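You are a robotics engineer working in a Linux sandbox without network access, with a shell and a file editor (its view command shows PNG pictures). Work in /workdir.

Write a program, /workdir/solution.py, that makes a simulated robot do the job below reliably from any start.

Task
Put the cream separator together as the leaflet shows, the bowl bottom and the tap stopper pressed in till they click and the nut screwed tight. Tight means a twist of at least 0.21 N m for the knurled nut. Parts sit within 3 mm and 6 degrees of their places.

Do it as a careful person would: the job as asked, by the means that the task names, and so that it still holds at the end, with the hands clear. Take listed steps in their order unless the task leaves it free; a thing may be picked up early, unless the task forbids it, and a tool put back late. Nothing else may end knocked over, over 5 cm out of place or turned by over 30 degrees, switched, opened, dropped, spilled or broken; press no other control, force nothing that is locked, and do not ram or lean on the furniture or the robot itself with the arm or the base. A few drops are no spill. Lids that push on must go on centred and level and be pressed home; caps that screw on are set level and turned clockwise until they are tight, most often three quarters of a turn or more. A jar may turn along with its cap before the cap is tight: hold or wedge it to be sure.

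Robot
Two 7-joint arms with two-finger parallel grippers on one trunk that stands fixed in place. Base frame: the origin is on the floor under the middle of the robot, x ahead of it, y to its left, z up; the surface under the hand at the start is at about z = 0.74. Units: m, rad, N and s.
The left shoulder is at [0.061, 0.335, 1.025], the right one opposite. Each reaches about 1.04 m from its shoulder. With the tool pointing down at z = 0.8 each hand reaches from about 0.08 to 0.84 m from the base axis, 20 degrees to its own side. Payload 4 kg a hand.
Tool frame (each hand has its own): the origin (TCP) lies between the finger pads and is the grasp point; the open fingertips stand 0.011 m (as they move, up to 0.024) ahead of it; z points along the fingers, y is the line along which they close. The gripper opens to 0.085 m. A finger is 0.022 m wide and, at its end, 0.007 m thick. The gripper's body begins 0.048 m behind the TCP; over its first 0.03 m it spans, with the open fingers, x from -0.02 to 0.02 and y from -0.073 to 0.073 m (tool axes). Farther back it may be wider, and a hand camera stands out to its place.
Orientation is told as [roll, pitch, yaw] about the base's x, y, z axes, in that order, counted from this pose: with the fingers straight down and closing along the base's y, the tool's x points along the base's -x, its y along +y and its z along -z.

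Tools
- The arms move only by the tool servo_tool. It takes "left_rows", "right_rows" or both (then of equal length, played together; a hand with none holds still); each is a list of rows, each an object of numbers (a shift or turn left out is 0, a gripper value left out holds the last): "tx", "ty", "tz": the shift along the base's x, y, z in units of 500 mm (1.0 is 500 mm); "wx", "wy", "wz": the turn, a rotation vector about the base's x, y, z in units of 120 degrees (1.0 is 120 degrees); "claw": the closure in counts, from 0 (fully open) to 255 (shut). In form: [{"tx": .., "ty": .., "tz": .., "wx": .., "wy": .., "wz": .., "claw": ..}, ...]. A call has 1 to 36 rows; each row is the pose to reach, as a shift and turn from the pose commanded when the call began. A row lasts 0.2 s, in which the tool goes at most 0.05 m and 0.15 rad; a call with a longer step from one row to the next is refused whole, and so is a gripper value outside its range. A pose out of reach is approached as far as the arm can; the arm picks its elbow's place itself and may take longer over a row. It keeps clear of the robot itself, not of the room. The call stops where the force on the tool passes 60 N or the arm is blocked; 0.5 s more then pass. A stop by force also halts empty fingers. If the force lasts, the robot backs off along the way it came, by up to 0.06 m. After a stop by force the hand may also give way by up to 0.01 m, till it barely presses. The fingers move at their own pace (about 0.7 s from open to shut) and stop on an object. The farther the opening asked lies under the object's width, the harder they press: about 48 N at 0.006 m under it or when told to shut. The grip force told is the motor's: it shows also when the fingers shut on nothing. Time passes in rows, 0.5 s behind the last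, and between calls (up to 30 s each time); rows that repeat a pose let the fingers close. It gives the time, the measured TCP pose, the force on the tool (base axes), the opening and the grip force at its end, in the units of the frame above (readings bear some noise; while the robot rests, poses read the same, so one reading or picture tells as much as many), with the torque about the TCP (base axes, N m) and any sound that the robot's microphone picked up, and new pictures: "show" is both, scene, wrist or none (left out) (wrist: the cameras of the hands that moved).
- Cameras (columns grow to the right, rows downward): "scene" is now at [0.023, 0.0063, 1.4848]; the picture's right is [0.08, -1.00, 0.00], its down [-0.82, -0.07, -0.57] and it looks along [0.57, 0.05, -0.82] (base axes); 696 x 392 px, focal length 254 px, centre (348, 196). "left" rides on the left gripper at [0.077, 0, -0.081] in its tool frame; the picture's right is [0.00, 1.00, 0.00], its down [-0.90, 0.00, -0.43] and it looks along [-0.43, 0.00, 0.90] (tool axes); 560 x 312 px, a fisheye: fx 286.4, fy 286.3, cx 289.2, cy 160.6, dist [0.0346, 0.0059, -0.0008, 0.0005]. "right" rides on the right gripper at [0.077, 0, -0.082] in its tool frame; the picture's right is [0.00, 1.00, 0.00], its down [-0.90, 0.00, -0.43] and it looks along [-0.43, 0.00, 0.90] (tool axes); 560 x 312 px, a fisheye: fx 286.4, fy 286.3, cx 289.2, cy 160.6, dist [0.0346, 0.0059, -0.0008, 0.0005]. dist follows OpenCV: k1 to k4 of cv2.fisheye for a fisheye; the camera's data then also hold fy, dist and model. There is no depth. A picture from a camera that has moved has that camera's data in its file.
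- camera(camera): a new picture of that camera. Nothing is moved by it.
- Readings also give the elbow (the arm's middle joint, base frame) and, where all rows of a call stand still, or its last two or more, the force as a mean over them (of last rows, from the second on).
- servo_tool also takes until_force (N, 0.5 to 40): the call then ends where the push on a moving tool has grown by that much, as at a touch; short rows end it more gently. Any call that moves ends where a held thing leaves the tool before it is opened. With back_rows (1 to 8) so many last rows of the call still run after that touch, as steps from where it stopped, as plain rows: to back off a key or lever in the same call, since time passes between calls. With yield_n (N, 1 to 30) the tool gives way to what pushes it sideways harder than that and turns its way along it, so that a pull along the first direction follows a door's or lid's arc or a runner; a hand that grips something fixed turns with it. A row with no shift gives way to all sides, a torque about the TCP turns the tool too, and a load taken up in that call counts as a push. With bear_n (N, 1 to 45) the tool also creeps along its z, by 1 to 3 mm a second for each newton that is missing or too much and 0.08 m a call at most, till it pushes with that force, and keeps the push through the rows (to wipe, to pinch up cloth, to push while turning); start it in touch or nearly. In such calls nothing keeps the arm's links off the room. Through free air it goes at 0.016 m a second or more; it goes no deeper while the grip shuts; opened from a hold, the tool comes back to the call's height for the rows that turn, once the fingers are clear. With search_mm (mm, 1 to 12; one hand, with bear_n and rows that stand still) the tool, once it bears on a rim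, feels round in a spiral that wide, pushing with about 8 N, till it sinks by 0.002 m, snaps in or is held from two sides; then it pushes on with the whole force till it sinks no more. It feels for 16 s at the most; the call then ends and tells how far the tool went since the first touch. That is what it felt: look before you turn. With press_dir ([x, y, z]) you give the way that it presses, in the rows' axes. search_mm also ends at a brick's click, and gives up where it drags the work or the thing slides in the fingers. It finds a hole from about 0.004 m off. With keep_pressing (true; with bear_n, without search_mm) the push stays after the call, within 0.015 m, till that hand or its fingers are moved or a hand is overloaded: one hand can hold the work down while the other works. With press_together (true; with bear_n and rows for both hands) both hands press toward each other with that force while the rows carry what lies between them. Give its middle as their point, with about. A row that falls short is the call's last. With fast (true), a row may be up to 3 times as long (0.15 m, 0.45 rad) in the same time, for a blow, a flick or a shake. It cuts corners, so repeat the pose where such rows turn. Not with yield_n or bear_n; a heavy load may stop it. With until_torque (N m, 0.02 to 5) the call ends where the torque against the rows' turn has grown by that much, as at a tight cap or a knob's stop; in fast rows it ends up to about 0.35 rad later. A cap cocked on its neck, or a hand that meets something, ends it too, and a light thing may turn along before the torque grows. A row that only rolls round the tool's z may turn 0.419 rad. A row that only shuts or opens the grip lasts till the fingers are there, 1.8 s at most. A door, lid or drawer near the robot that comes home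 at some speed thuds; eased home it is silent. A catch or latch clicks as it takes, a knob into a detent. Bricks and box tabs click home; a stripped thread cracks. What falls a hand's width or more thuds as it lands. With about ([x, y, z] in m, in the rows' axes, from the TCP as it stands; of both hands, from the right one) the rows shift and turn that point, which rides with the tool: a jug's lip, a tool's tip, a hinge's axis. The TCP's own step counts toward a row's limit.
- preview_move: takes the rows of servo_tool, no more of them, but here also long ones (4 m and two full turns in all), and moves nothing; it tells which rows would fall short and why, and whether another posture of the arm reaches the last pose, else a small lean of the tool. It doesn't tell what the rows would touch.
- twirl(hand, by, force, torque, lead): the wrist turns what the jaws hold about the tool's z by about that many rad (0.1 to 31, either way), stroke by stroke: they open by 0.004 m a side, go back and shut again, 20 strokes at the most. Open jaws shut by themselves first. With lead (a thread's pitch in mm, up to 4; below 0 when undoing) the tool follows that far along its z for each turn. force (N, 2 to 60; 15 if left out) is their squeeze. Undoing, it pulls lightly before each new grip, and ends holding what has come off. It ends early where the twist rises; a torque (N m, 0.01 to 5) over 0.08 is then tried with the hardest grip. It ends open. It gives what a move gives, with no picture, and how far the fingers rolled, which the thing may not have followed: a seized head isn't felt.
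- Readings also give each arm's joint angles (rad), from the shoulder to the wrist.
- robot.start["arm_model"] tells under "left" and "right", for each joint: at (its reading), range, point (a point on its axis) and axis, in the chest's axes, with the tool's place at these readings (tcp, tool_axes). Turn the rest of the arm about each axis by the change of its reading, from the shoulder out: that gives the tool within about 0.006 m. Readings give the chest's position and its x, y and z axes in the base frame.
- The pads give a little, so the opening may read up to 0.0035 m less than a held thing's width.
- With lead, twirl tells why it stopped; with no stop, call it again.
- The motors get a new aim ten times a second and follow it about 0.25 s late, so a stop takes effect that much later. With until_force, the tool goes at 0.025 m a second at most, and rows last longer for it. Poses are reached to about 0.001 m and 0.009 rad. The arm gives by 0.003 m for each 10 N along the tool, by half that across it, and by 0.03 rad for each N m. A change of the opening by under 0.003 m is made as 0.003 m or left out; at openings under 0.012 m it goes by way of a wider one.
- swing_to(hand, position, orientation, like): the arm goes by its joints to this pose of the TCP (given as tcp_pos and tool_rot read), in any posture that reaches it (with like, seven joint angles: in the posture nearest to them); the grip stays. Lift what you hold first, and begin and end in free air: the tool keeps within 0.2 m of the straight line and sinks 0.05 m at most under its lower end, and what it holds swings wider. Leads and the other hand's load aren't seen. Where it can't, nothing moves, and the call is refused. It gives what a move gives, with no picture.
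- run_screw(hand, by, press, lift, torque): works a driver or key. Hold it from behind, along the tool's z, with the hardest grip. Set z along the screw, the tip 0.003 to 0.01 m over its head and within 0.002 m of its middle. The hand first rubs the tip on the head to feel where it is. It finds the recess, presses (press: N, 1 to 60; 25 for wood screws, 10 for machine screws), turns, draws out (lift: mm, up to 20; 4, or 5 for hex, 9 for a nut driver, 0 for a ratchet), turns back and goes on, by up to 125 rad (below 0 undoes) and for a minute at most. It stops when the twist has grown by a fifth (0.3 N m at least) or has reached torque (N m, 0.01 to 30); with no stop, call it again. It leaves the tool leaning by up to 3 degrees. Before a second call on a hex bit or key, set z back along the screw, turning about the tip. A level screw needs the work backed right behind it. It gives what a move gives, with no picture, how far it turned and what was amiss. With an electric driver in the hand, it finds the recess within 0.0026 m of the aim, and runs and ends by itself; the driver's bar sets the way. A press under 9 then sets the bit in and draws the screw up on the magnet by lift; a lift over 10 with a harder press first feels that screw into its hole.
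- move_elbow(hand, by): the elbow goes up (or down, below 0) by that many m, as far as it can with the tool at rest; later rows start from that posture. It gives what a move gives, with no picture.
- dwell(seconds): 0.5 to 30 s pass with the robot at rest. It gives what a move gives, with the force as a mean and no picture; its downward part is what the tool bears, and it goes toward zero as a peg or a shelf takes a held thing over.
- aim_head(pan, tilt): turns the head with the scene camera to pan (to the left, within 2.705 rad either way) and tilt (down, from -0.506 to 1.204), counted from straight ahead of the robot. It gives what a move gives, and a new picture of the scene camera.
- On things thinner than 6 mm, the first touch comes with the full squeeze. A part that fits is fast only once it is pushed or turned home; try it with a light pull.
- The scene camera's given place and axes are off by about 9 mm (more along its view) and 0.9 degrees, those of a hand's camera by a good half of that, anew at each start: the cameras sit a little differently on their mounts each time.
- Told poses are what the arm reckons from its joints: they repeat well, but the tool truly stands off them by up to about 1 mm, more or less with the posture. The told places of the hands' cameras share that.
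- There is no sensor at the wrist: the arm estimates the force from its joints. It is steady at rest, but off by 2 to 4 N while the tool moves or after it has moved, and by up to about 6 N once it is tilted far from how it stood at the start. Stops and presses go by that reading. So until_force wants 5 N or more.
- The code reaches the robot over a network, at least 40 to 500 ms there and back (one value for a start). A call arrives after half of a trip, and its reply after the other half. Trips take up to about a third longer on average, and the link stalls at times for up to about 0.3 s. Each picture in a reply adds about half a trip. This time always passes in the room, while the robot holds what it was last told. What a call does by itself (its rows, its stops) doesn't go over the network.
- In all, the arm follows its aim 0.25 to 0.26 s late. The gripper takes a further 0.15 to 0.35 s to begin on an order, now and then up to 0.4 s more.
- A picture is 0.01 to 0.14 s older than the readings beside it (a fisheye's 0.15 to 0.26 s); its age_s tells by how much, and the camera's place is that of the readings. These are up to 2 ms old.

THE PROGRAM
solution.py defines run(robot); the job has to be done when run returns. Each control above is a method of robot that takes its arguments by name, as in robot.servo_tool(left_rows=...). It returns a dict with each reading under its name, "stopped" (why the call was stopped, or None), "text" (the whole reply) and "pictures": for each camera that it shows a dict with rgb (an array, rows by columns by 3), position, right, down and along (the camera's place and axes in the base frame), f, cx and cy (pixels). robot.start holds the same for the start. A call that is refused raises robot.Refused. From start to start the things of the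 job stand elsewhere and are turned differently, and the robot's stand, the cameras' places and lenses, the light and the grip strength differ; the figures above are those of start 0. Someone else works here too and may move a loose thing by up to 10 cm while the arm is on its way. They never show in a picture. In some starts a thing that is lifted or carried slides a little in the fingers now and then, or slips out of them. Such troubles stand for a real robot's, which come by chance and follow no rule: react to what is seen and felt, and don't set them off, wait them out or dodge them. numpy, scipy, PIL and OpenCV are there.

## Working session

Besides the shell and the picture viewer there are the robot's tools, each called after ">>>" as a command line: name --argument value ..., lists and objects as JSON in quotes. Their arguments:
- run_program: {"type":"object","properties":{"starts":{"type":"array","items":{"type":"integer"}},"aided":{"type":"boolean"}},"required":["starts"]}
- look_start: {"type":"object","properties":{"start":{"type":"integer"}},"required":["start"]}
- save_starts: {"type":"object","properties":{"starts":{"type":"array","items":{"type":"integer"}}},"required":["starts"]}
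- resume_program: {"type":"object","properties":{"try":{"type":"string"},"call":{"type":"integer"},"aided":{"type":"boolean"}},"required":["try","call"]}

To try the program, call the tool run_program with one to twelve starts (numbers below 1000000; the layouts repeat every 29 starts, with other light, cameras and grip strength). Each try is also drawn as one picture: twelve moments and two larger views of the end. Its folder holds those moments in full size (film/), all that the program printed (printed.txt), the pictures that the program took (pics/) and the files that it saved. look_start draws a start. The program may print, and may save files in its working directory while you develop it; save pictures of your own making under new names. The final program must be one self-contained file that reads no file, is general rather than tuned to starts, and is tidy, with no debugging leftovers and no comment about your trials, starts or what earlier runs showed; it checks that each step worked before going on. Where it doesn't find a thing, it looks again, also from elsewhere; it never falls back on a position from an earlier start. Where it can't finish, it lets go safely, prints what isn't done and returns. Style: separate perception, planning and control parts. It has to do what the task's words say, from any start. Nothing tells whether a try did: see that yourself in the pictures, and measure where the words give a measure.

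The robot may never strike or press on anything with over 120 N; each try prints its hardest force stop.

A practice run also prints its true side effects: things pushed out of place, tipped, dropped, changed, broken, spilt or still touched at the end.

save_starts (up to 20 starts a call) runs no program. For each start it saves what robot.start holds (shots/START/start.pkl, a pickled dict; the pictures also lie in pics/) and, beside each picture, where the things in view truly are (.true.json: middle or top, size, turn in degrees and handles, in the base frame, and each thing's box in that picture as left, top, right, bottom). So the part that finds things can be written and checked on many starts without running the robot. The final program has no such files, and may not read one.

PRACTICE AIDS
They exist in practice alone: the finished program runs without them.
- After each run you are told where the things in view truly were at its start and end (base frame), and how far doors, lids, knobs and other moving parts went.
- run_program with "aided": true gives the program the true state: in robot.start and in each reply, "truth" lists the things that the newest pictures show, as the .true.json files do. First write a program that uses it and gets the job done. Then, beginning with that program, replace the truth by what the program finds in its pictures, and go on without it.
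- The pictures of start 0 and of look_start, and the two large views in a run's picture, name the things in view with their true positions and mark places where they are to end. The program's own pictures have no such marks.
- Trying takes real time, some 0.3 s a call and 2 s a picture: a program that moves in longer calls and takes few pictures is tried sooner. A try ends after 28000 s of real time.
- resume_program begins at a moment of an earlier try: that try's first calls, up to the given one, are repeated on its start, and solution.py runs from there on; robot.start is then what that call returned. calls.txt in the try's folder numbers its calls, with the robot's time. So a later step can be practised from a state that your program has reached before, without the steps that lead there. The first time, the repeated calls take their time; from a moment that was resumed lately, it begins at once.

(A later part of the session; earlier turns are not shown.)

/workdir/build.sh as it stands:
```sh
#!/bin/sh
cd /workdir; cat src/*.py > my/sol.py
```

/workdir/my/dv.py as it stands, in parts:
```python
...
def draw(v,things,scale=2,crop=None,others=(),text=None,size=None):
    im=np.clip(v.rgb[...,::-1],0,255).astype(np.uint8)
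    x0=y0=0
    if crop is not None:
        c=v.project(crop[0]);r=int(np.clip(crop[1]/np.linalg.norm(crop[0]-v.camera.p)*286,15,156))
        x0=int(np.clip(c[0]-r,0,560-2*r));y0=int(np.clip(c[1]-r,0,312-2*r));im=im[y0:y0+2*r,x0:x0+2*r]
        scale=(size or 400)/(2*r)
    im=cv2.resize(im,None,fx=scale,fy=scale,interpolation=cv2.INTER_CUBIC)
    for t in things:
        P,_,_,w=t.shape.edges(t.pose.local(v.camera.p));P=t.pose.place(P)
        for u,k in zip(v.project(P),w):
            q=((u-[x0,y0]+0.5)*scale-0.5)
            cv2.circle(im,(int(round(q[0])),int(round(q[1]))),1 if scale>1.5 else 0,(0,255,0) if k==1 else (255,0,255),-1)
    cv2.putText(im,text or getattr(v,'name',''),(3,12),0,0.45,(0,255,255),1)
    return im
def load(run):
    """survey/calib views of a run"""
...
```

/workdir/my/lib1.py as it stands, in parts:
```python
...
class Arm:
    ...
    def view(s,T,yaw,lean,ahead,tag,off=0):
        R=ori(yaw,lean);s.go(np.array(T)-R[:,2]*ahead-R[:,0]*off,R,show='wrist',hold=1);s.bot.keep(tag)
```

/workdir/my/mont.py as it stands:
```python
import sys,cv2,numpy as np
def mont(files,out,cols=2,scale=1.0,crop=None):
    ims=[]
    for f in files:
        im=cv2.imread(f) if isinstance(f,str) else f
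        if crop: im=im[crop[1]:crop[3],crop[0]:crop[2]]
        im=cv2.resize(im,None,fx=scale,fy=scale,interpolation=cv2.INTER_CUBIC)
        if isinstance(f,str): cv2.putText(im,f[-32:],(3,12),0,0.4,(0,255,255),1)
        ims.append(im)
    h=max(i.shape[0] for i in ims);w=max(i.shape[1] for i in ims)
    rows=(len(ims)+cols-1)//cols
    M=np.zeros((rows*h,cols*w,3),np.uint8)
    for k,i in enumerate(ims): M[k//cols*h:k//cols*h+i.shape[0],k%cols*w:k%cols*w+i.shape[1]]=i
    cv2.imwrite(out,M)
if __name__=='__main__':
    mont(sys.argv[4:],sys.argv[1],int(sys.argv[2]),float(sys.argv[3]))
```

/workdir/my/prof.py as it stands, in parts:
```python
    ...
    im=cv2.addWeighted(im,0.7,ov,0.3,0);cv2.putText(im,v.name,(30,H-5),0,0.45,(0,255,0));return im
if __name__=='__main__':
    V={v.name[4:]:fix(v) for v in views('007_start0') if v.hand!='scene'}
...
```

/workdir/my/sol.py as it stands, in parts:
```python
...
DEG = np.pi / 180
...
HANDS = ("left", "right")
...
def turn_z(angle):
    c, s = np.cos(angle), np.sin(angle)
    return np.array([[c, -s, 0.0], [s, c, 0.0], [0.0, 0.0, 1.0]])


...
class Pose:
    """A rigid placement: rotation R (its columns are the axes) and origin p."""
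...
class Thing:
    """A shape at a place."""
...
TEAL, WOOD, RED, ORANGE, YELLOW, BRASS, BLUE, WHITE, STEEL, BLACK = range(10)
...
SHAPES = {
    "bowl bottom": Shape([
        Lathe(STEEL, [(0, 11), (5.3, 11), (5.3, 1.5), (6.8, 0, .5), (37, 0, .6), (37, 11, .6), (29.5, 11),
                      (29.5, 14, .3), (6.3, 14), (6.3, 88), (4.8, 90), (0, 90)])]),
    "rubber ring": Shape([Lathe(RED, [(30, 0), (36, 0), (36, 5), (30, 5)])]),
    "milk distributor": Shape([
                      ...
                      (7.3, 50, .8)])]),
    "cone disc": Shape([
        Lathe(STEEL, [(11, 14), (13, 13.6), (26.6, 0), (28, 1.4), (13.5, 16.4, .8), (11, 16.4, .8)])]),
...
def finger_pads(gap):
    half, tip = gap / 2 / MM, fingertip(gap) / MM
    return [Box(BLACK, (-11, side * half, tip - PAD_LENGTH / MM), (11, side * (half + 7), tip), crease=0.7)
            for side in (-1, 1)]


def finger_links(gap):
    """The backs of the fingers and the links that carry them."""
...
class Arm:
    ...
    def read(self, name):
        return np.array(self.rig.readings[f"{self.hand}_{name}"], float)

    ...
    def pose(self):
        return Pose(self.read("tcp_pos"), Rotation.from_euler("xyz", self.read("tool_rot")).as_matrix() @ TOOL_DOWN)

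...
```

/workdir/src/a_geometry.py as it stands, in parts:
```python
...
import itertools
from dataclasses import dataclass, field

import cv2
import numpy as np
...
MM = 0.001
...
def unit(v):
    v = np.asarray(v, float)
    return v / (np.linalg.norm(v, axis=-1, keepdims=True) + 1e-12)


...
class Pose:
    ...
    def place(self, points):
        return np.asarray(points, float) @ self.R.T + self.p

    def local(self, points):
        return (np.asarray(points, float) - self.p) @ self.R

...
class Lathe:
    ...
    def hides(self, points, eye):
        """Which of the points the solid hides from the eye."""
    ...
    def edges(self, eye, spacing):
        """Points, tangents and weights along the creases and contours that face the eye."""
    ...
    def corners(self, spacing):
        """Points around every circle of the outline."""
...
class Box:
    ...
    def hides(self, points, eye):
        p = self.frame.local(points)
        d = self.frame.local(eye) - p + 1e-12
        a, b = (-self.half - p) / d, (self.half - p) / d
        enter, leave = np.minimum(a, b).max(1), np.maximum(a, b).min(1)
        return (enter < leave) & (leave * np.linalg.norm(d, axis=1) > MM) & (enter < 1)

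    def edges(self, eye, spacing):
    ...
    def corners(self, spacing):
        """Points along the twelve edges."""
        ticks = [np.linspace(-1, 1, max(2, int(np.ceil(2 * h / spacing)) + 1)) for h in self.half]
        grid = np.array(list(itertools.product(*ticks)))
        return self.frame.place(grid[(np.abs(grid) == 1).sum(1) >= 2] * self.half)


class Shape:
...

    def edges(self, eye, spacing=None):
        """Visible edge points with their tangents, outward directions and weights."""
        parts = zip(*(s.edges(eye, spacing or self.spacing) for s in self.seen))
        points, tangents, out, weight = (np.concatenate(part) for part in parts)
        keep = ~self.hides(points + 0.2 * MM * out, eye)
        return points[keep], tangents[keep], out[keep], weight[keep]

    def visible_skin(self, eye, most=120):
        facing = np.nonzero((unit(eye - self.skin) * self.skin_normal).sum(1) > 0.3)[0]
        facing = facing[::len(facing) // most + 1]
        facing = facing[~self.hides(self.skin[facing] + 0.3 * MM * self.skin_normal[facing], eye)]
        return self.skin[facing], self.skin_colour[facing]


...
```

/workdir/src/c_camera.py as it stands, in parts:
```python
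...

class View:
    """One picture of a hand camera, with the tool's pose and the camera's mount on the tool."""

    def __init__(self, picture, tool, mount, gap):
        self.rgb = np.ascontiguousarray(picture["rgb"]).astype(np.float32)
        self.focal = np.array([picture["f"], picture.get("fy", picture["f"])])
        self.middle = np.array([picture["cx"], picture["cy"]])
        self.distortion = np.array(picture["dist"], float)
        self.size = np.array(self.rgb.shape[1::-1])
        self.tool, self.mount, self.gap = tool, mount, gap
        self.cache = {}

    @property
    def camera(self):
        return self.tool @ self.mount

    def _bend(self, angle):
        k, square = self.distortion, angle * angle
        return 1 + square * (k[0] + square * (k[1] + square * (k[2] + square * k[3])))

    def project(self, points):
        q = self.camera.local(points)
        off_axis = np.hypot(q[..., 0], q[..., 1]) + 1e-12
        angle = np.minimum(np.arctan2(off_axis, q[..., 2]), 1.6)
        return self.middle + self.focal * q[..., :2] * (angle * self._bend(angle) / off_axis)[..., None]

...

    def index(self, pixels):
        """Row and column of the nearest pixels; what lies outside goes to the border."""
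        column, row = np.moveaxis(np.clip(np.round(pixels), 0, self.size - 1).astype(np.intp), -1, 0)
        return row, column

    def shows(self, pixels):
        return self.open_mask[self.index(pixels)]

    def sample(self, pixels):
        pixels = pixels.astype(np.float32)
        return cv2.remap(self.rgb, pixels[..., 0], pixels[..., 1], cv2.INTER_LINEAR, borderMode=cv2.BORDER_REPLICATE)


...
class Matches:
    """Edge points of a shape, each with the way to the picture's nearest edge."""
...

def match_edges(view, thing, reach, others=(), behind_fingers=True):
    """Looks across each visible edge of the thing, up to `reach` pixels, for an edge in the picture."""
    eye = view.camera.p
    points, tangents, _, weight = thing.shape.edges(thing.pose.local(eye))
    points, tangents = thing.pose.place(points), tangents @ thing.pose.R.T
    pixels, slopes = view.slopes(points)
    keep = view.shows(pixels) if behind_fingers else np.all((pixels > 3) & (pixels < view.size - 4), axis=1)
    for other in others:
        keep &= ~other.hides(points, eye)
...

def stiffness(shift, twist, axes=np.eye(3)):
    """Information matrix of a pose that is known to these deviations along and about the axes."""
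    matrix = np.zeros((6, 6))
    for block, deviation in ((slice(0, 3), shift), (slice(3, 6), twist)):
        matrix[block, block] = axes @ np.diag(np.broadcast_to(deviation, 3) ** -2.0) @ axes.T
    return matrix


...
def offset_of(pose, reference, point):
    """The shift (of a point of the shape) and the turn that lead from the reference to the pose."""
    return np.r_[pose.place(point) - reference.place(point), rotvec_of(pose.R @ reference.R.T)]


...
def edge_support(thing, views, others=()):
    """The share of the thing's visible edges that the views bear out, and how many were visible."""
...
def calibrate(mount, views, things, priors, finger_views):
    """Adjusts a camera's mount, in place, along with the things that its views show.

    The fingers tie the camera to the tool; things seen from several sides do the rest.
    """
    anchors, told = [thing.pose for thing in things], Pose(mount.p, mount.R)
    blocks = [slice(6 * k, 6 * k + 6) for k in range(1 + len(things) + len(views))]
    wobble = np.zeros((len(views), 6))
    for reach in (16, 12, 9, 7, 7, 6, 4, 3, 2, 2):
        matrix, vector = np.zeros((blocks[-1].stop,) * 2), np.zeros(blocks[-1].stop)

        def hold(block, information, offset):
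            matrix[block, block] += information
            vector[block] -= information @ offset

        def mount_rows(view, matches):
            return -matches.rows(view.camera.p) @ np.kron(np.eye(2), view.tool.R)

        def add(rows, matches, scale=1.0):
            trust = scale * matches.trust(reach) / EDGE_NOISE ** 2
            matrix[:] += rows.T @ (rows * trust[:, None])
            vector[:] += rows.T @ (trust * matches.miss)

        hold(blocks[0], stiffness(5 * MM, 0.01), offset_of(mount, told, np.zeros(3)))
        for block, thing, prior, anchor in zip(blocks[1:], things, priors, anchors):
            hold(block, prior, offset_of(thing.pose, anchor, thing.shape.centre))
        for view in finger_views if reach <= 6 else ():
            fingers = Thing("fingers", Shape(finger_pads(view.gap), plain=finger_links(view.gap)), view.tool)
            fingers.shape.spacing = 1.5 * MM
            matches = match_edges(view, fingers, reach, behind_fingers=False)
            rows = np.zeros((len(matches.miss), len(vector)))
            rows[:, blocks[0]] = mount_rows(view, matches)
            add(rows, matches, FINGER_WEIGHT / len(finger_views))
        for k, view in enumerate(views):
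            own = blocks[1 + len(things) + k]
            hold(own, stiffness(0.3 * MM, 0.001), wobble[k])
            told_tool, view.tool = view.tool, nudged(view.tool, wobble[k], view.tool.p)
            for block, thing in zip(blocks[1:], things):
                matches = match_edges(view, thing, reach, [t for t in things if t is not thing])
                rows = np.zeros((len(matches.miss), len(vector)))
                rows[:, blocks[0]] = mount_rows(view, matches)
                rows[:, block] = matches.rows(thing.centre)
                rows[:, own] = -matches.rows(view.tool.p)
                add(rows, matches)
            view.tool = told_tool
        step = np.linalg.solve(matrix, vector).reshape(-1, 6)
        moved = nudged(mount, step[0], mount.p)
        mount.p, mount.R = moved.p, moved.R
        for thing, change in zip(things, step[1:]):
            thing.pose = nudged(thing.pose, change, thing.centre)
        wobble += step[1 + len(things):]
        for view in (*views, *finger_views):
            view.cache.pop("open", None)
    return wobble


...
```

View /workdir/my/a.png

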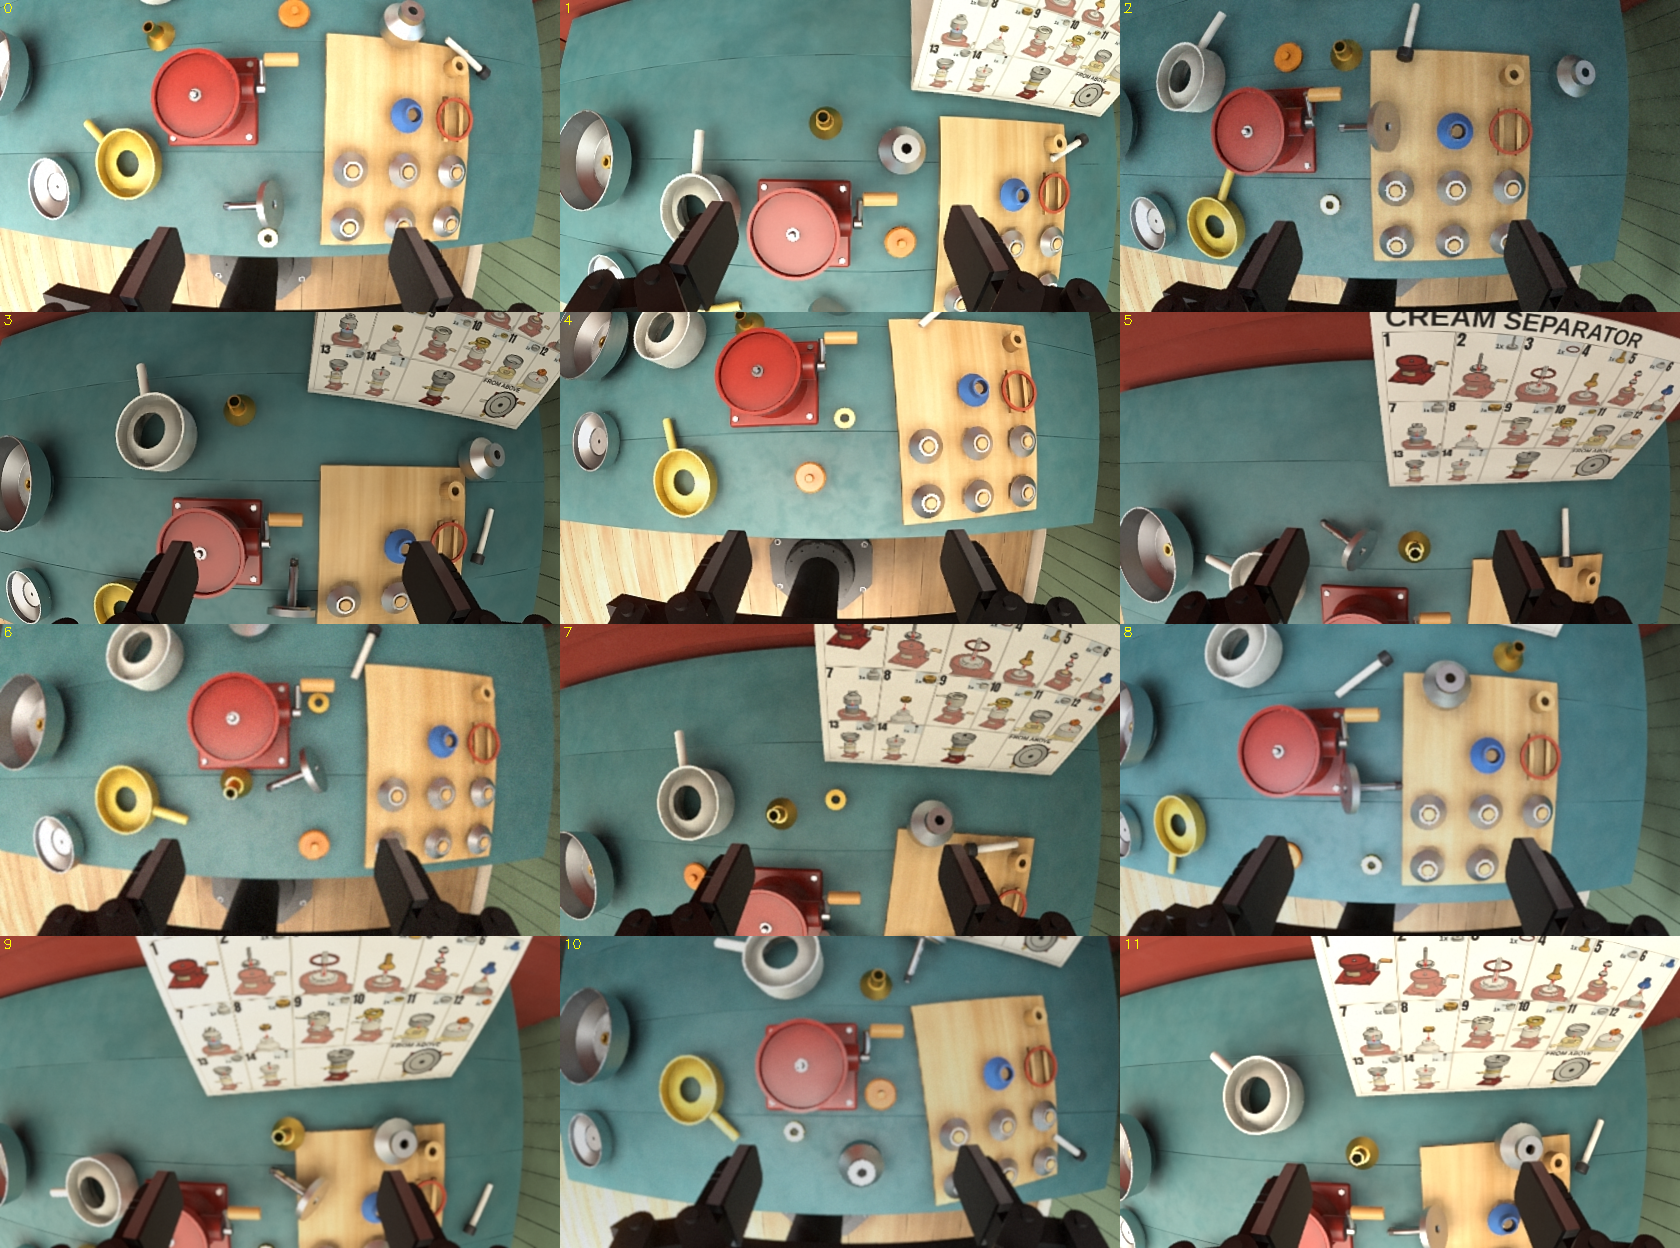

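```bash
cd /workdir; ./build.sh; cd my; cat > t2.py <<'E'
from dv import *
def findbase(v):
    X,Y=np.mgrid[0.4:0.8:0.002,-0.25:0.25:0.002];im=v.sample(v.project(np.dstack([X,Y,0*X+0.836])))
    red=((im[...,0]>1.3*im[...,1])&(im[...,0]>1.3*im[...,2])&(im[...,1]<1.3*im[...,2]+10)).astype(np.float32)
    y,x=np.mgrid[-40:41,-40:41];rr=np.hypot(x,y)*0.002;k=(rr<0.061)*1.0-((rr>0.064)&(rr<0.074))*1.0
    sc=cv2.filter2D(red,-1,k.astype(np.float32));i=sc.argmax();return np.array([X.flat[i],Y.flat[i],0.74])
def truth(V):
    d={}
    for v in V:
        for t in v.truth or []: d[(t['name'],tuple(t['centre']))]=t
    return list(d.values())
if __name__=='__main__':
  for run in sorted(glob.glob('/workdir/runs/00[89]_*'))[:13]:
    run=run.split('/')[-1];V,m=load(run);tr=truth(V)
    yaw=[t['yaw'] for t in tr if t['name']=='cone disc'][0]*DEG
    res=[]
    for h in HANDS:
        vs=[v for v in V if v.hand==h and v.name=='calib']
        told=Pose(m[h].p,m[h].R)
        T=[Thing('base',SHAPES['base'],Pose(findbase(vs[0]),turn_z(yaw)))]
        t=time.time()
        w=calibrate(m[h],vs,T,[stiffness([.02,.02,.002],[.002,.002,.1])],[vs[0],vs[1]])
        print(run,h[0],(offset_of(m[h],told,np.zeros(3))*1000).round(1),(T[0].pose.p*1000).round(1),round(T[0].pose.yaw/DEG,1),round(yaw/DEG),(w.std(0)[:3]*1000).round(2),'%.2f'%edge_support(T[0],vs)[0],'%.1f'%(time.time()-t))
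E
python t2.py
```

```text
008_start14 l [  0.8  -2.2  -4.5 -11.3  -4.1   1.1] [674.   50.7 741.3] -90.1 -91 [0.13 0.09 0.03] 0.57 0.3
008_start14 r [ -1.    8.8   3.9  16.5 -18.5  13.8] [678.  55. 739.] -89.8 -91 [0.06 0.02 0.04] 0.33 0.3
009_start0 l [  1.6   0.2  -3.8 -30.3   1.   14.1] [575.9   3.6 742.4] -90.6 -91 [0.12 0.07 0.01] 0.40 0.3
009_start0 r [ 0.9  1.3  7.4 -0.9 -7.3 -5.9] [574.2  -0.7 741.1] -89.7 -91 [0.1  0.05 0.02] 0.52 0.3
009_start1 l [  3.6  -0.8  10.6   9.1 -13.1  -2.2] [670.3 -52.4 737.3] -89.8 -90 [0.08 0.03 0.06] 0.34 0.3
009_start1 r [-3.2  3.2  2.4  5.6 -9.2 10.7] [677.4 -49.  740.3] -90.7 -90 [0.1  0.07 0.06] 0.40 0.3
009_start10 l [-0.3  1.8 -6.3 -6.3 -4.  -7.7] [524.7 -50.  741.5] -88.7 -81 [0.04 0.05 0.02] 0.60 0.3
009_start10 r [-2.6  0.8 -1.6 19.7  9.5  0.9] [526.8 -51.  738.4] -85.8 -81 [0.11 0.06 0.05] 0.35 0.3
009_start11 l [-1.   3.4  5.6 -6.5  7.3 15.9] [572.1  52.2 738. ] -89.6 -87 [0.11 0.17 0.03] 0.35 0.3
009_start11 r [ 1.1 -1.7  7.  -8.7 -7.2  1.7] [574.2  49.5 742. ] -89.9 -87 [0.08 0.05 0.04] 0.58 0.3
009_start2 l [ -0.9   0.4   7.4   0.1  -4.2 -18.9] [525.5 100.6 741. ] -89.4 -90 [0.08 0.06 0.07] 0.45 0.3
009_start2 r [ -4.1  -2.1  -0.9 -16.   14.9 -11. ] [525.1  99.9 742.1] -89.7 -90 [0.07 0.1  0.08] 0.41 0.3
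009_start3 l [-2.  -0.4  3.6 -6.4 -1.6 -1.9] [674.2   0.  742.7] -91.0 -90 [0.06 0.06 0.02] 0.52 0.3
009_start3 r [ -0.8  -4.9   6.3   0.5   7.  -10.7] [674.3  -1.4 739.6] -89.5 -90 [0.09 0.05 0.06] 0.38 0.3
009_start4 l [ -1.5   1.7  -6.2  -1.8  -1.  -13.4] [623.7  -0.9 741.3] -89.9 -86 [0.06 0.07 0.07] 0.56 0.3
009_start4 r [ 0.1  0.6 -2.  -9.2  6.6  6.4] [623.4  -0.3 740. ] -89.0 -86 [0.13 0.14 0.07] 0.46 0.3
009_start5 l [ -3.1  -2.2   4.7 -10.6   3.7   0.9] [524.6 -49.8 742.7] -89.8 -92 [0.12 0.03 0.04] 0.41 0.3
009_start5 r [ 3.8  4.3 -1.2 13.8 -9.  -5.4] [521.7 -50.3 738.9] -90.3 -92 [0.1  0.12 0.04] 0.35 0.3
009_start6 l [ -1.   -4.4   6.9 -10.7   6.6  -4. ] [574.5 -50.7 739.1] -90.1 -89 [0.04 0.05 0.04] 0.37 0.3
009_start6 r [ 1.3  3.6 -2.4 -4.7  3.8  1.4] [574.2 -50.3 741.7] -88.9 -89 [0.02 0.04 0.03] 0.55 0.3
009_start7 l [ -0.1  -0.7  -2.1 -25.3 -12.7   7.5] [577.8  -0.6 739.7] -91.4 -96 [0.07 0.06 0.05] 0.35 0.3
009_start7 r [ 2.7  1.5 -0.1 -0.3  1.9  3.4] [573.8  -0.1 737.3] -96.4 -96 [0.14 0.09 0.07] 0.37 0.3
009_start8 l [  0.1  -1.8 -10.3   6.3  12.3  -3.3] [524.5  48.4 739.7] -89.7 -90 [0.12 0.09 0.07] 0.50 0.3
009_start8 r [ -2.1   0.2   5.1 -12.6  -8.1   0.1] [526.7  50.8 739.7] -90.6 -90 [0.14 0.12 0.05] 0.34 0.3
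009_start9 l [-0.8  4.6  6.7 23.8  5.9 -2.6] [569.9  53.3 739.7] -89.3 -88 [0.07 0.07 0.03] 0.35 0.3
009_start9 r [ 0.   0.3  5.7 -9.5 -2.7 -0.4] [568.5  48.4 740.4] -90.0 -88 [0.05 0.01 0.03] 0.32 0.3
```

```bash
cd /workdir/my; cat > t3.py <<'E'
from t2 import *
import matplotlib
E
python -c "import matplotlib" 2>&1 | tail -1
cat > t3.py <<'E'
from t2 import *
def hsv(a): 
    a=np.asarray(a,np.float32).reshape(1,-1,3)/255
    return cv2.cvtColor(a,cv2.COLOR_RGB2HSV)[0]
for run in sorted(glob.glob('/workdir/runs/00[89]_*'))[:13]:
    run=run.split('/')[-1];V,m=load(run)
    for h in HANDS:
        vs=[v for v in V if v.hand==h]
        px=np.vstack([v.rgb[v.open_mask][::7] for v in vs]);H=hsv(px);s=''
        for nm,sel in(('teal',(H[:,0]>150)&(H[:,0]<210)&(H[:,1]>0.25)),('wood',(H[:,0]>25)&(H[:,0]<48)&(H[:,1]>0.25)&(H[:,1]<0.6)&(H[:,2]>0.5)),('red',((H[:,0]>340)|(H[:,0]<15))&(H[:,1]>0.5)),('yel',(H[:,0]>42)&(H[:,0]<70)&(H[:,1]>0.6))):
            c=np.median(px[sel],0);q=hsv(c)[0];s+=f' {nm} {c.astype(int)} h{q[0]:.0f} s{q[1]:.2f}'
        print(run[4:],h[0],s)
E
python t3.py
```

```text
ModuleNotFoundError: No module named 'matplotlib'
start14 l  teal [ 93 138 143] h186 s0.35 wood [220 185 138] h34 s0.37 red [158  55  48] h4 s0.70 yel [189 160  65] h46 s0.66
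start14 r  teal [ 85 125 125] h180 s0.32 wood [211 174 126] h34 s0.40 red [159  56  47] h5 s0.70 yel [151 124  46] h45 s0.70
start0 l  teal [ 93 135 127] h169 s0.31 wood [223 184 128] h35 s0.43 red [175  62  49] h6 s0.72 yel [207 167  64] h43 s0.69
start0 r  teal [103 150 145] h174 s0.31 wood [246 200 136] h35 s0.45 red [195  72  59] h6 s0.70 yel [222 178  69] h43 s0.69
start1 l  teal [ 92 133 127] h171 s0.31 wood [239 194 133] h35 s0.44 red [175  62  49] h6 s0.72 yel [199 163  63] h44 s0.68
start1 r  teal [ 93 138 132] h172 s0.33 wood [231 193 130] h37 s0.44 red [173  64  50] h7 s0.71 yel [157 130  47] h45 s0.70
start10 l  teal [ 94 139 139] h180 s0.32 wood [236 193 136] h34 s0.42 red [158  59  49] h6 s0.69 yel [212 174  67] h44 s0.68
start10 r  teal [ 76 115 116] h182 s0.34 wood [205 172 122] h36 s0.40 red [128  48  39] h6 s0.70 yel [168 136  49] h44 s0.71
start11 l  teal [ 83 125 123] h177 s0.34 wood [201 166 115] h36 s0.43 red [148  54  44] h6 s0.70 yel [166 137  53] h45 s0.68
start11 r  teal [ 91 132 126] h171 s0.31 wood [233 186 123] h34 s0.47 red [173  63  51] h6 s0.71 yel [171 139  54] h44 s0.68
start2 l  teal [ 74 110 110] h180 s0.33 wood [205 166 114] h34 s0.44 red [132  48  39] h6 s0.70 yel [178 148  61] h45 s0.66
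start2 r  teal [ 69 106 108] h183 s0.36 wood [193 161 113] h36 s0.41 red [123  45  38] h5 s0.69 yel [140 115  39] h45 s0.72
start3 l  teal [ 64  99 101] h183 s0.37 wood [171 147 106] h38 s0.38 red [115  39  32] h5 s0.72 yel [143 123  48] h47 s0.66
start3 r  teal [64 95 91] h172 s0.33 wood [190 153 102] h35 s0.46 red [126  41  32] h6 s0.75 yel [160 131  51] h44 s0.68
start4 l  teal [ 75 109 104] h171 s0.31 wood [242 189 130] h32 s0.46 red [150  49  39] h5 s0.74 yel [233 187  75] h43 s0.68
start4 r  teal [ 82 119 113] h170 s0.31 wood [240 199 136] h36 s0.43 red [152  49  38] h6 s0.75 yel [145 126  53] h48 s0.63
start5 l  teal [ 82 116 111] h171 s0.29 wood [221 169 117] h30 s0.47 red [156  56  44] h6 s0.72 yel [172 141  58] h44 s0.66
start5 r  teal [ 78 112 110] h176 s0.30 wood [218 172 116] h33 s0.47 red [146  55  44] h6 s0.70 yel [149 121  46] h44 s0.69
start6 l  teal [ 79 115 112] h175 s0.31 wood [206 165 116] h33 s0.44 red [144  50  41] h5 s0.72 yel [179 146  58] h44 s0.68
start6 r  teal [ 90 128 123] h172 s0.30 wood [240 190 128] h33 s0.47 red [163  61  49] h6 s0.70 yel [174 141  55] h43 s0.68
start7 l  teal [ 81 122 119] h176 s0.34 wood [206 171 118] h36 s0.43 red [144  53  43] h6 s0.70 yel [179 150  58] h46 s0.68
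start7 r  teal [ 75 108 102] h169 s0.31 wood [201 160 105] h34 s0.48 red [141  51  40] h7 s0.72 yel [196 159  63] h43 s0.68
start8 l  teal [ 82 130 141] h191 s0.42 wood [198 174 134] h37 s0.32 red [122  48  43] h4 s0.65 yel [146 124  47] h47 s0.68
start8 r  teal [ 82 126 133] h188 s0.38 wood [208 177 130] h36 s0.37 red [128  49  43] h4 s0.66 yel [148 122  45] h45 s0.70
start9 l  teal [ 95 137 127] h166 s0.31 wood [227 185 125] h35 s0.45 red [182  65  51] h6 s0.72 yel [194 157  59] h44 s0.70
start9 r  teal [ 79 115 108] h168 s0.31 wood [203 164 109] h35 s0.46 red [160  57  45] h6 s0.72 yel [135 113  43] h46 s0.68
```

```bash
cd /workdir; python - <<'E'
import re
p='src/a_geometry.py';s=open(p).read()
old=s[s.index('    def edges(self, eye, spacing=None):'):s.index('    def visible_skin')]
new='''    def edges(self, eye, spacing=None):
        """Visible edge points with their tangents, outward directions, weights and colours."""
        parts = [s.edges(eye, spacing or self.spacing) for s in self.seen]
        colour = np.concatenate([np.full(len(part[0]), s.colour) for s, part in zip(self.seen, parts)])
        points, tangents, out, weight = (np.concatenate(column) for column in zip(*parts))
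        keep = ~self.hides(points + 0.2 * MM * out, eye)
        return points[keep], tangents[keep], out[keep], weight[keep], colour[keep]

'''
s=s.replace(old,new);open(p,'w').write(s)

p='src/c_camera.py';s=open(p).read()
s=s.replace('''class View:
''','''COLOUR_WINDOWS = {  # hue in degrees, saturation, value
    TEAL: ((148, 205), (0.14, 2), (0.12, 2)),
    WOOD: ((26, 44), (0.22, 0.64), (0.3, 2)),
    RED: ((-20, 17), (0.2, 2), (0.14, 2)),
    ORANGE: ((17, 38), (0.38, 2), (0.35, 2)),
    YELLOW: ((39, 60), (0.35, 2), (0.25, 2)),
    BRASS: ((35, 80), (0.25, 2), (0.12, 2)),
    BLUE: ((208, 245), (0.3, 2), (0.2, 2)),
    WHITE: ((-99, 399), (-1, 0.2), (0.45, 2)),
    STEEL: ((-99, 399), (-1, 0.22), (0.2, 2)),
    BLACK: ((-99, 399), (-1, 2), (-1, 0.27)),
}
DIRECTIONS = 8


class View:
''',1)
s=s.replace('''        self.cache = {}

''','''
''',1)
old=s[s.index('    @property\n    def open_mask'):s.index('    def index')]
new='''    @cached_property
    def open_mask(self):
        """Pixels that the hand's own fingers do not cover."""
        mask = np.ones(self.size[::-1], np.uint8)
        for solid in finger_pads(self.gap) + finger_links(self.gap):
            outline = cv2.convexHull(self.project(self.tool.place(solid.corners(0.02))).astype(np.float32))
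            cv2.fillConvexPoly(mask, np.round(outline).astype(np.int32), 0)
        return cv2.erode(mask, np.ones((7, 7), np.uint8), borderValue=0) > 0

    @cached_property
    def colours(self):
        """How well each pixel fits each colour, from 0 to 1 (colours x rows x columns)."""
        hue, saturation, value = cv2.split(cv2.cvtColor(cv2.GaussianBlur(self.rgb, (0, 0), 0.6) / 255,
                                                        cv2.COLOR_RGB2HSV))
        channels, soft = (np.where(hue > 300, hue - 360, hue), saturation, value), (8, 0.1, 0.12)
        return np.array([np.prod([np.clip(np.minimum(c - low, high - c) / width + 0.5, 0, 1)
                                  for c, (low, high), width in zip(channels, COLOUR_WINDOWS[colour], soft)], axis=0)
                         for colour in range(len(COLOUR_WINDOWS))], np.float16)

    @cached_property
    def edge_maps(self):
        """How near each pixel is to an edge of each direction, from 0 to 1."""
        smooth = cv2.GaussianBlur(self.rgb, (0, 0), 0.7)
        gx, gy = (cv2.Sobel(smooth, cv2.CV_32F, *order, scale=1 / 8) for order in ((1, 0), (0, 1)))
        cos, sin = (gx * gx - gy * gy).sum(2), 2 * (gx * gy).sum(2)
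        energy = np.hypot(cos, sin) + 1e-6
        strength = energy / (energy + 0.6 * (smooth.mean(2) + 30))
        maps = []
        for angle in np.arange(DIRECTIONS) * 2 * np.pi / DIRECTIONS:
            agreement = np.clip((cos * np.cos(angle) + sin * np.sin(angle)) / energy * 1.6 - 0.6, 0, 1)
            maps.append(cv2.GaussianBlur(cv2.dilate((strength * agreement).astype(np.float32), None), (0, 0), 0.8))
        return np.array(maps, np.float16)

'''
s=s.replace(old,new)
old=s[s.index('def match_edges'):s.index('def stiffness')]
new='''def match_edges(view, thing, reach, others=(), by_colour=False, behind_fingers=True):
    """Looks across each visible edge of the thing, up to `reach` pixels, for an edge in the picture.

    By colour, only a step from the thing's own colour to another counts: coarse, but hard to mistake.
    """
    eye, pose = view.camera.p, thing.pose
    points, tangents, out, weight, colour = thing.shape.edges(pose.local(eye))
    points, tangents, out = pose.place(points), tangents @ pose.R.T, out @ pose.R.T
    pixels, slopes = view.slopes(points)
    keep = view.shows(pixels) if behind_fingers else np.all((pixels > 3) & (pixels < view.size - 4), axis=1)
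    if by_colour:
        keep &= weight == 1
    for other in others:
        keep &= ~other.hides(points, eye)
    if not keep.any():
        return Matches(np.zeros((0, 3)), np.zeros((0, 3)), *np.zeros((3, 0)))
    points, pixels, slopes, weight = points[keep], pixels[keep], slopes[keep], weight[keep]
    along = np.einsum("nij,nj->ni", slopes, tangents[keep])
    weight = weight * np.clip(np.linalg.norm(along, axis=1) * thing.shape.spacing / 3, 0, 1)
    along = unit(along)
    across = np.c_[along[:, 1], -along[:, 0]]
    across *= np.where(np.einsum("ni,nij,nj->n", across, slopes, out[keep]) < 0, -1, 1)[:, None]
    offsets = np.arange(-reach - 1, reach + 1.01, 0.5)
    line = pixels[:, None] + offsets[:, None] * across[:, None]
    if by_colour:
        inside, outside = (sum(view.colours[(colour[keep, None], *view.index(line + k * side * across[:, None]))]
                               .astype(np.float32) for k in (0.7, 1.7, 2.7)) / 3 for side in (-1, 1))
        contrast = 40 * np.maximum(inside - outside, 0)[:, 1:-1] ** 2 + 1e-4 * offsets[1:-1]  ** 2
    else:
        profile = sum(view.sample(line + k * along[:, None]) for k in (-1.2, 0, 1.2)) / 3
        brightness = profile.mean((1, 2))[:, None]
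        contrast = np.linalg.norm(profile[:, 2:] - profile[:, :-2], axis=2) * np.sqrt(130 / (brightness + 30))
    left, middle, right = contrast[:, :-2], contrast[:, 1:-1], contrast[:, 2:]
    offsets = offsets[2:-2]
    strength = middle ** 2 / (middle ** 2 + 14 ** 2)
    merit = (middle >= left) * (middle >= right) * strength * middle ** 0.3 * np.exp(-(offsets / reach) ** 2)
    row, best = np.arange(len(points)), merit.argmax(1)
    left, middle, right = left[row, best], middle[row, best], right[row, best]
    miss = offsets[best] + 0.25 * np.clip((right - left) / (2 * middle - left - right + 1e-6), -1, 1)
    return Matches(points, np.einsum("ni,nij->nj", across, slopes), miss,
                   strength[row, best] * (merit[row, best] > 0), weight)


'''
new=new.replace(" + 1e-4 * offsets[1:-1]  ** 2","")
s=s.replace(old,new)
s=s.replace('''    for reach in (16, 12, 9, 7, 7, 6, 4, 3, 2, 2):
''','''    for reach in (24, 16, 12, 9, 7, 5, 4, 3, 2, 2, 2):
''')
s=s.replace("for view in finger_views if reach <= 6 else ():","for view in finger_views:")
s=s.replace("match_edges(view, fingers, reach, behind_fingers=False)","match_edges(view, fingers, reach, by_colour=reach > 3, behind_fingers=False)")
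s=s.replace("match_edges(view, thing, reach, [t for t in things if t is not thing])","match_edges(view, thing, reach, [t for t in things if t is not thing], reach > 3)")
s=s.replace('view.cache.pop("open", None)','vars(view).pop("open_mask", None)')
open(p,'w').write(s)
p='src/a_geometry.py';s=open(p).read()
s=s.replace("from dataclasses import dataclass, field\n","from dataclasses import dataclass, field\nfrom functools import cached_property\n");open(p,'w').write(s)
p='my/dv.py';s=open(p).read();s=s.replace("P,_,_,w=t.shape.edges","P,_,_,w,_=t.shape.edges");open(p,'w').write(s)
E
./build.sh; cd my; python t2.py
```

```text
008_start14 l [ -0.7  -2.1  -5.5 -10.9   2.1   2.1] [673.7  50.8 742.1] -90.1 -91 [0.12 0.09 0.03] 0.58 0.5
008_start14 r [-7.5  5.3  5.  -9.6 -7.9 -3.9] [674.3  51.5 742.6] -89.5 -91 [0.13 0.06 0.06] 0.56 0.5
009_start0 l [  1.2   2.1   5.2 -22.5  -2.7  -8.4] [574.5   0.5 740.5] -89.5 -91 [0.09 0.08 0.08] 0.60 0.5
009_start0 r [ 0.6  1.4  8.5 -4.6 -6.5 -2.2] [573.7  -0.3 742.5] -89.8 -91 [0.12 0.06 0.05] 0.59 0.5
009_start1 l [  7.3  -1.5  11.1  27.5 -17.8  -2.6] [674.9 -49.7 740.9] -89.7 -90 [0.13 0.1  0.04] 0.48 0.4
009_start1 r [-7.3  2.4  4.5  3.  -4.7 -9.9] [674.2 -50.9 742.3] -89.9 -90 [0.1  0.04 0.04] 0.61 0.5
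009_start10 l [-0.9  1.7 -5.5 -7.6 -4.9 -7.3] [524.1 -49.4 742. ] -90.2 -81 [0.05 0.08 0.02] 0.59 0.5
009_start10 r [-1.5 -3.3 -2.8  5.1 -1.8  1.8] [524.4 -50.3 741.8] -89.8 -81 [0.1  0.1  0.03] 0.54 0.5
009_start11 l [ 2.5  4.4  0.6 -8.6  8.8  2.6] [573.5  50.  743. ] -89.9 -87 [0.09 0.07 0.03] 0.58 0.4
009_start11 r [-1.  -2.   7.1 -8.8  0.1 -2.5] [573.6  49.7 742.6] -89.8 -87 [0.12 0.15 0.06] 0.54 0.4
009_start2 l [-0.5  1.8  9.1  2.2 -9.7 -6.9] [524.1 100.4 742.8] -90.2 -90 [0.1  0.05 0.06] 0.58 0.4
009_start2 r [ -0.7   1.6   6.1 -10.4 -11.5   0.3] [524.5  99.9 742.4] -90.1 -90 [0.06 0.06 0.04] 0.58 0.5
009_start3 l [-2.8 -0.2  3.9 -6.   0.7 -0.1] [673.6   0.3 743.1] -90.1 -90 [0.06 0.03 0.04] 0.53 0.4
009_start3 r [ -1.6  -5.2   7.2   5.1  15.1 -13.1] [673.1   1.5 742.6] -89.5 -90 [0.12 0.12 0.07] 0.54 0.4
009_start4 l [-2.4  3.1 -6.5  1.   0.2 -1.5] [622.9  -0.4 742.5] -90.3 -86 [0.13 0.04 0.06] 0.56 0.4
009_start4 r [ 3.2  1.5 -2.  -5.8 -6.7 -1.8] [624.1  -0.3 743.2] -89.8 -86 [0.09 0.05 0.06] 0.60 0.4
009_start5 l [-2.8 -1.  10.9  0.1 -3.9  3.2] [524.3 -49.9 742.2] -90.2 -92 [0.06 0.05 0.05] 0.56 0.4
009_start5 r [ 4.1  2.7 -5.4 -2.5  1.9 -6.2] [524.4 -50.  742. ] -90.2 -92 [0.12 0.05 0.05] 0.57 0.4
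009_start6 l [-1.1 -3.9  7.  -2.2  8.8 -1.5] [574.6 -50.4 743.4] -90.0 -89 [0.06 0.06 0.04] 0.51 0.4
009_start6 r [ 1.3  3.8 -2.5 -2.9  2.9 -1.1] [574.  -50.6 742.3] -89.5 -89 [0.07 0.04 0.03] 0.54 0.4
009_start7 l [ -3.4   2.5   0.7 -11.1 -10.7  -2.9] [574.6  -0.2 742.1] -90.3 -96 [0.04 0.02 0.04] 0.55 0.4
009_start7 r [ 4.9  3.3 -4.2  8.6 -0.9  1.8] [574.6  -0.1 742.6] -89.8 -96 [0.14 0.09 0.06] 0.53 0.4
009_start8 l [  1.3  -3.3 -13.4  -1.1   9.3   2.4] [524.1  49.2 742.1] -90.0 -90 [0.13 0.03 0.03] 0.54 0.4
009_start8 r [-5.8  2.3  8.1 -6.  -4.7 -7.9] [525.   48.5 741.3] -91.1 -90 [0.08 0.07 0.05] 0.56 0.4
009_start9 l [3.4 2.9 6.3 4.9 9.2 5.3] [574.   50.  742.9] -90.2 -88 [0.1  0.05 0.04] 0.53 0.5
009_start9 r [ 4.3  3.   4.8 -9.3  1.4 -2.1] [574.1  49.2 742.6] -89.8 -88 [0.13 0.06 0.06] 0.50 0.5
```

```bash
cd /workdir/my; cat >> t2.py <<'E'
E
cat >> dv.py <<'E'
def findbase(v):
    X,Y=np.mgrid[0.4:0.8:0.002,-0.25:0.25:0.002];im=v.sample(v.project(np.dstack([X,Y,0*X+0.836])))
    red=((im[...,0]>1.3*im[...,1])&(im[...,0]>1.3*im[...,2])&(im[...,1]<1.3*im[...,2]+10)).astype(np.float32)
    y,x=np.mgrid[-40:41,-40:41];rr=np.hypot(x,y)*0.002;k=(rr<0.061)*1.0-((rr>0.064)&(rr<0.074))*1.0
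    sc=cv2.filter2D(red,-1,k.astype(np.float32));i=sc.argmax();return np.array([X.flat[i],Y.flat[i],0.74])
def truth(V):
    d={}
    for v in V:
        for t in v.truth or []: d[(t['name'],tuple(t['centre']))]=t
    return list(d.values())
def calibrated(run):
    V,m=load(run)
    for h in HANDS:
        vs=[v for v in V if v.hand==h and v.name=='calib']
        T=[Thing('base',SHAPES['base'],Pose(findbase(vs[0]),turn_z(-np.pi/2)))]
        calibrate(m[h],vs,T,[stiffness([.02,.02,.002],[.002,.002,.1])],[vs[0],vs[1]])
    return V,m,T[0]
def plane(v,pose,xr,yr,res=0.001,grid=0.02):
    """picture of the plane z=0 of pose; x up, y left"""
    X,Y=np.meshgrid(np.arange(xr[1],xr[0],-res),np.arange(yr[1],yr[0],-res),indexing='ij')
    im=np.clip(v.sample(v.project(pose.place(np.dstack([X,Y,0*X]))))[...,::-1],0,255).astype(np.uint8).copy()
    for x in np.arange(np.ceil(xr[0]/grid),xr[1]/grid)*grid:
        r=int(round((xr[1]-x)/res));im[r:r+1,::3]=(0,0,0);cv2.putText(im,'%d'%round(x*1000),(0,r),0,0.35,(255,255,0),1)
    for y in np.arange(np.ceil(yr[0]/grid),yr[1]/grid)*grid:
        c=int(round((yr[1]-y)/res));im[::3,c:c+1]=(0,0,0);cv2.putText(im,'%d'%round(y*1000),(c,10),0,0.35,(255,255,0),1)
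    return im
E
python -c "
from dv import *
V,m,b=calibrated('009_start1')
c=np.array([0.545+0.132,-0.397,0.75])
S=[v for v in V if v.name=='survey']
ims=[plane(S[k],Pose(c),(-.22,.22),(-.16,.16),0.0005) for k in (5,)]
V,m,b=calibrated('009_start2')
c=np.array([0.345+0.132,-0.195,0.75])
S=[v for v in V if v.name=='survey']
ims+=[plane(S[k],Pose(c),(-.22,.22),(-.16,.16),0.0005) for k in (7,)]
mont(ims,'a.png',2)
print([v.camera.p for v in S])
"
```

```text
[array([0.523, 0.419, 1.191]), array([0.764, 0.418, 1.192]), array([0.763, 0.118, 1.191]), array([0.523, 0.119, 1.191]), array([ 0.521, -0.422,  1.194]), array([ 0.763, -0.422,  1.194]), array([ 0.762, -0.121,  1.194]), array([ 0.522, -0.122,  1.194])]
```

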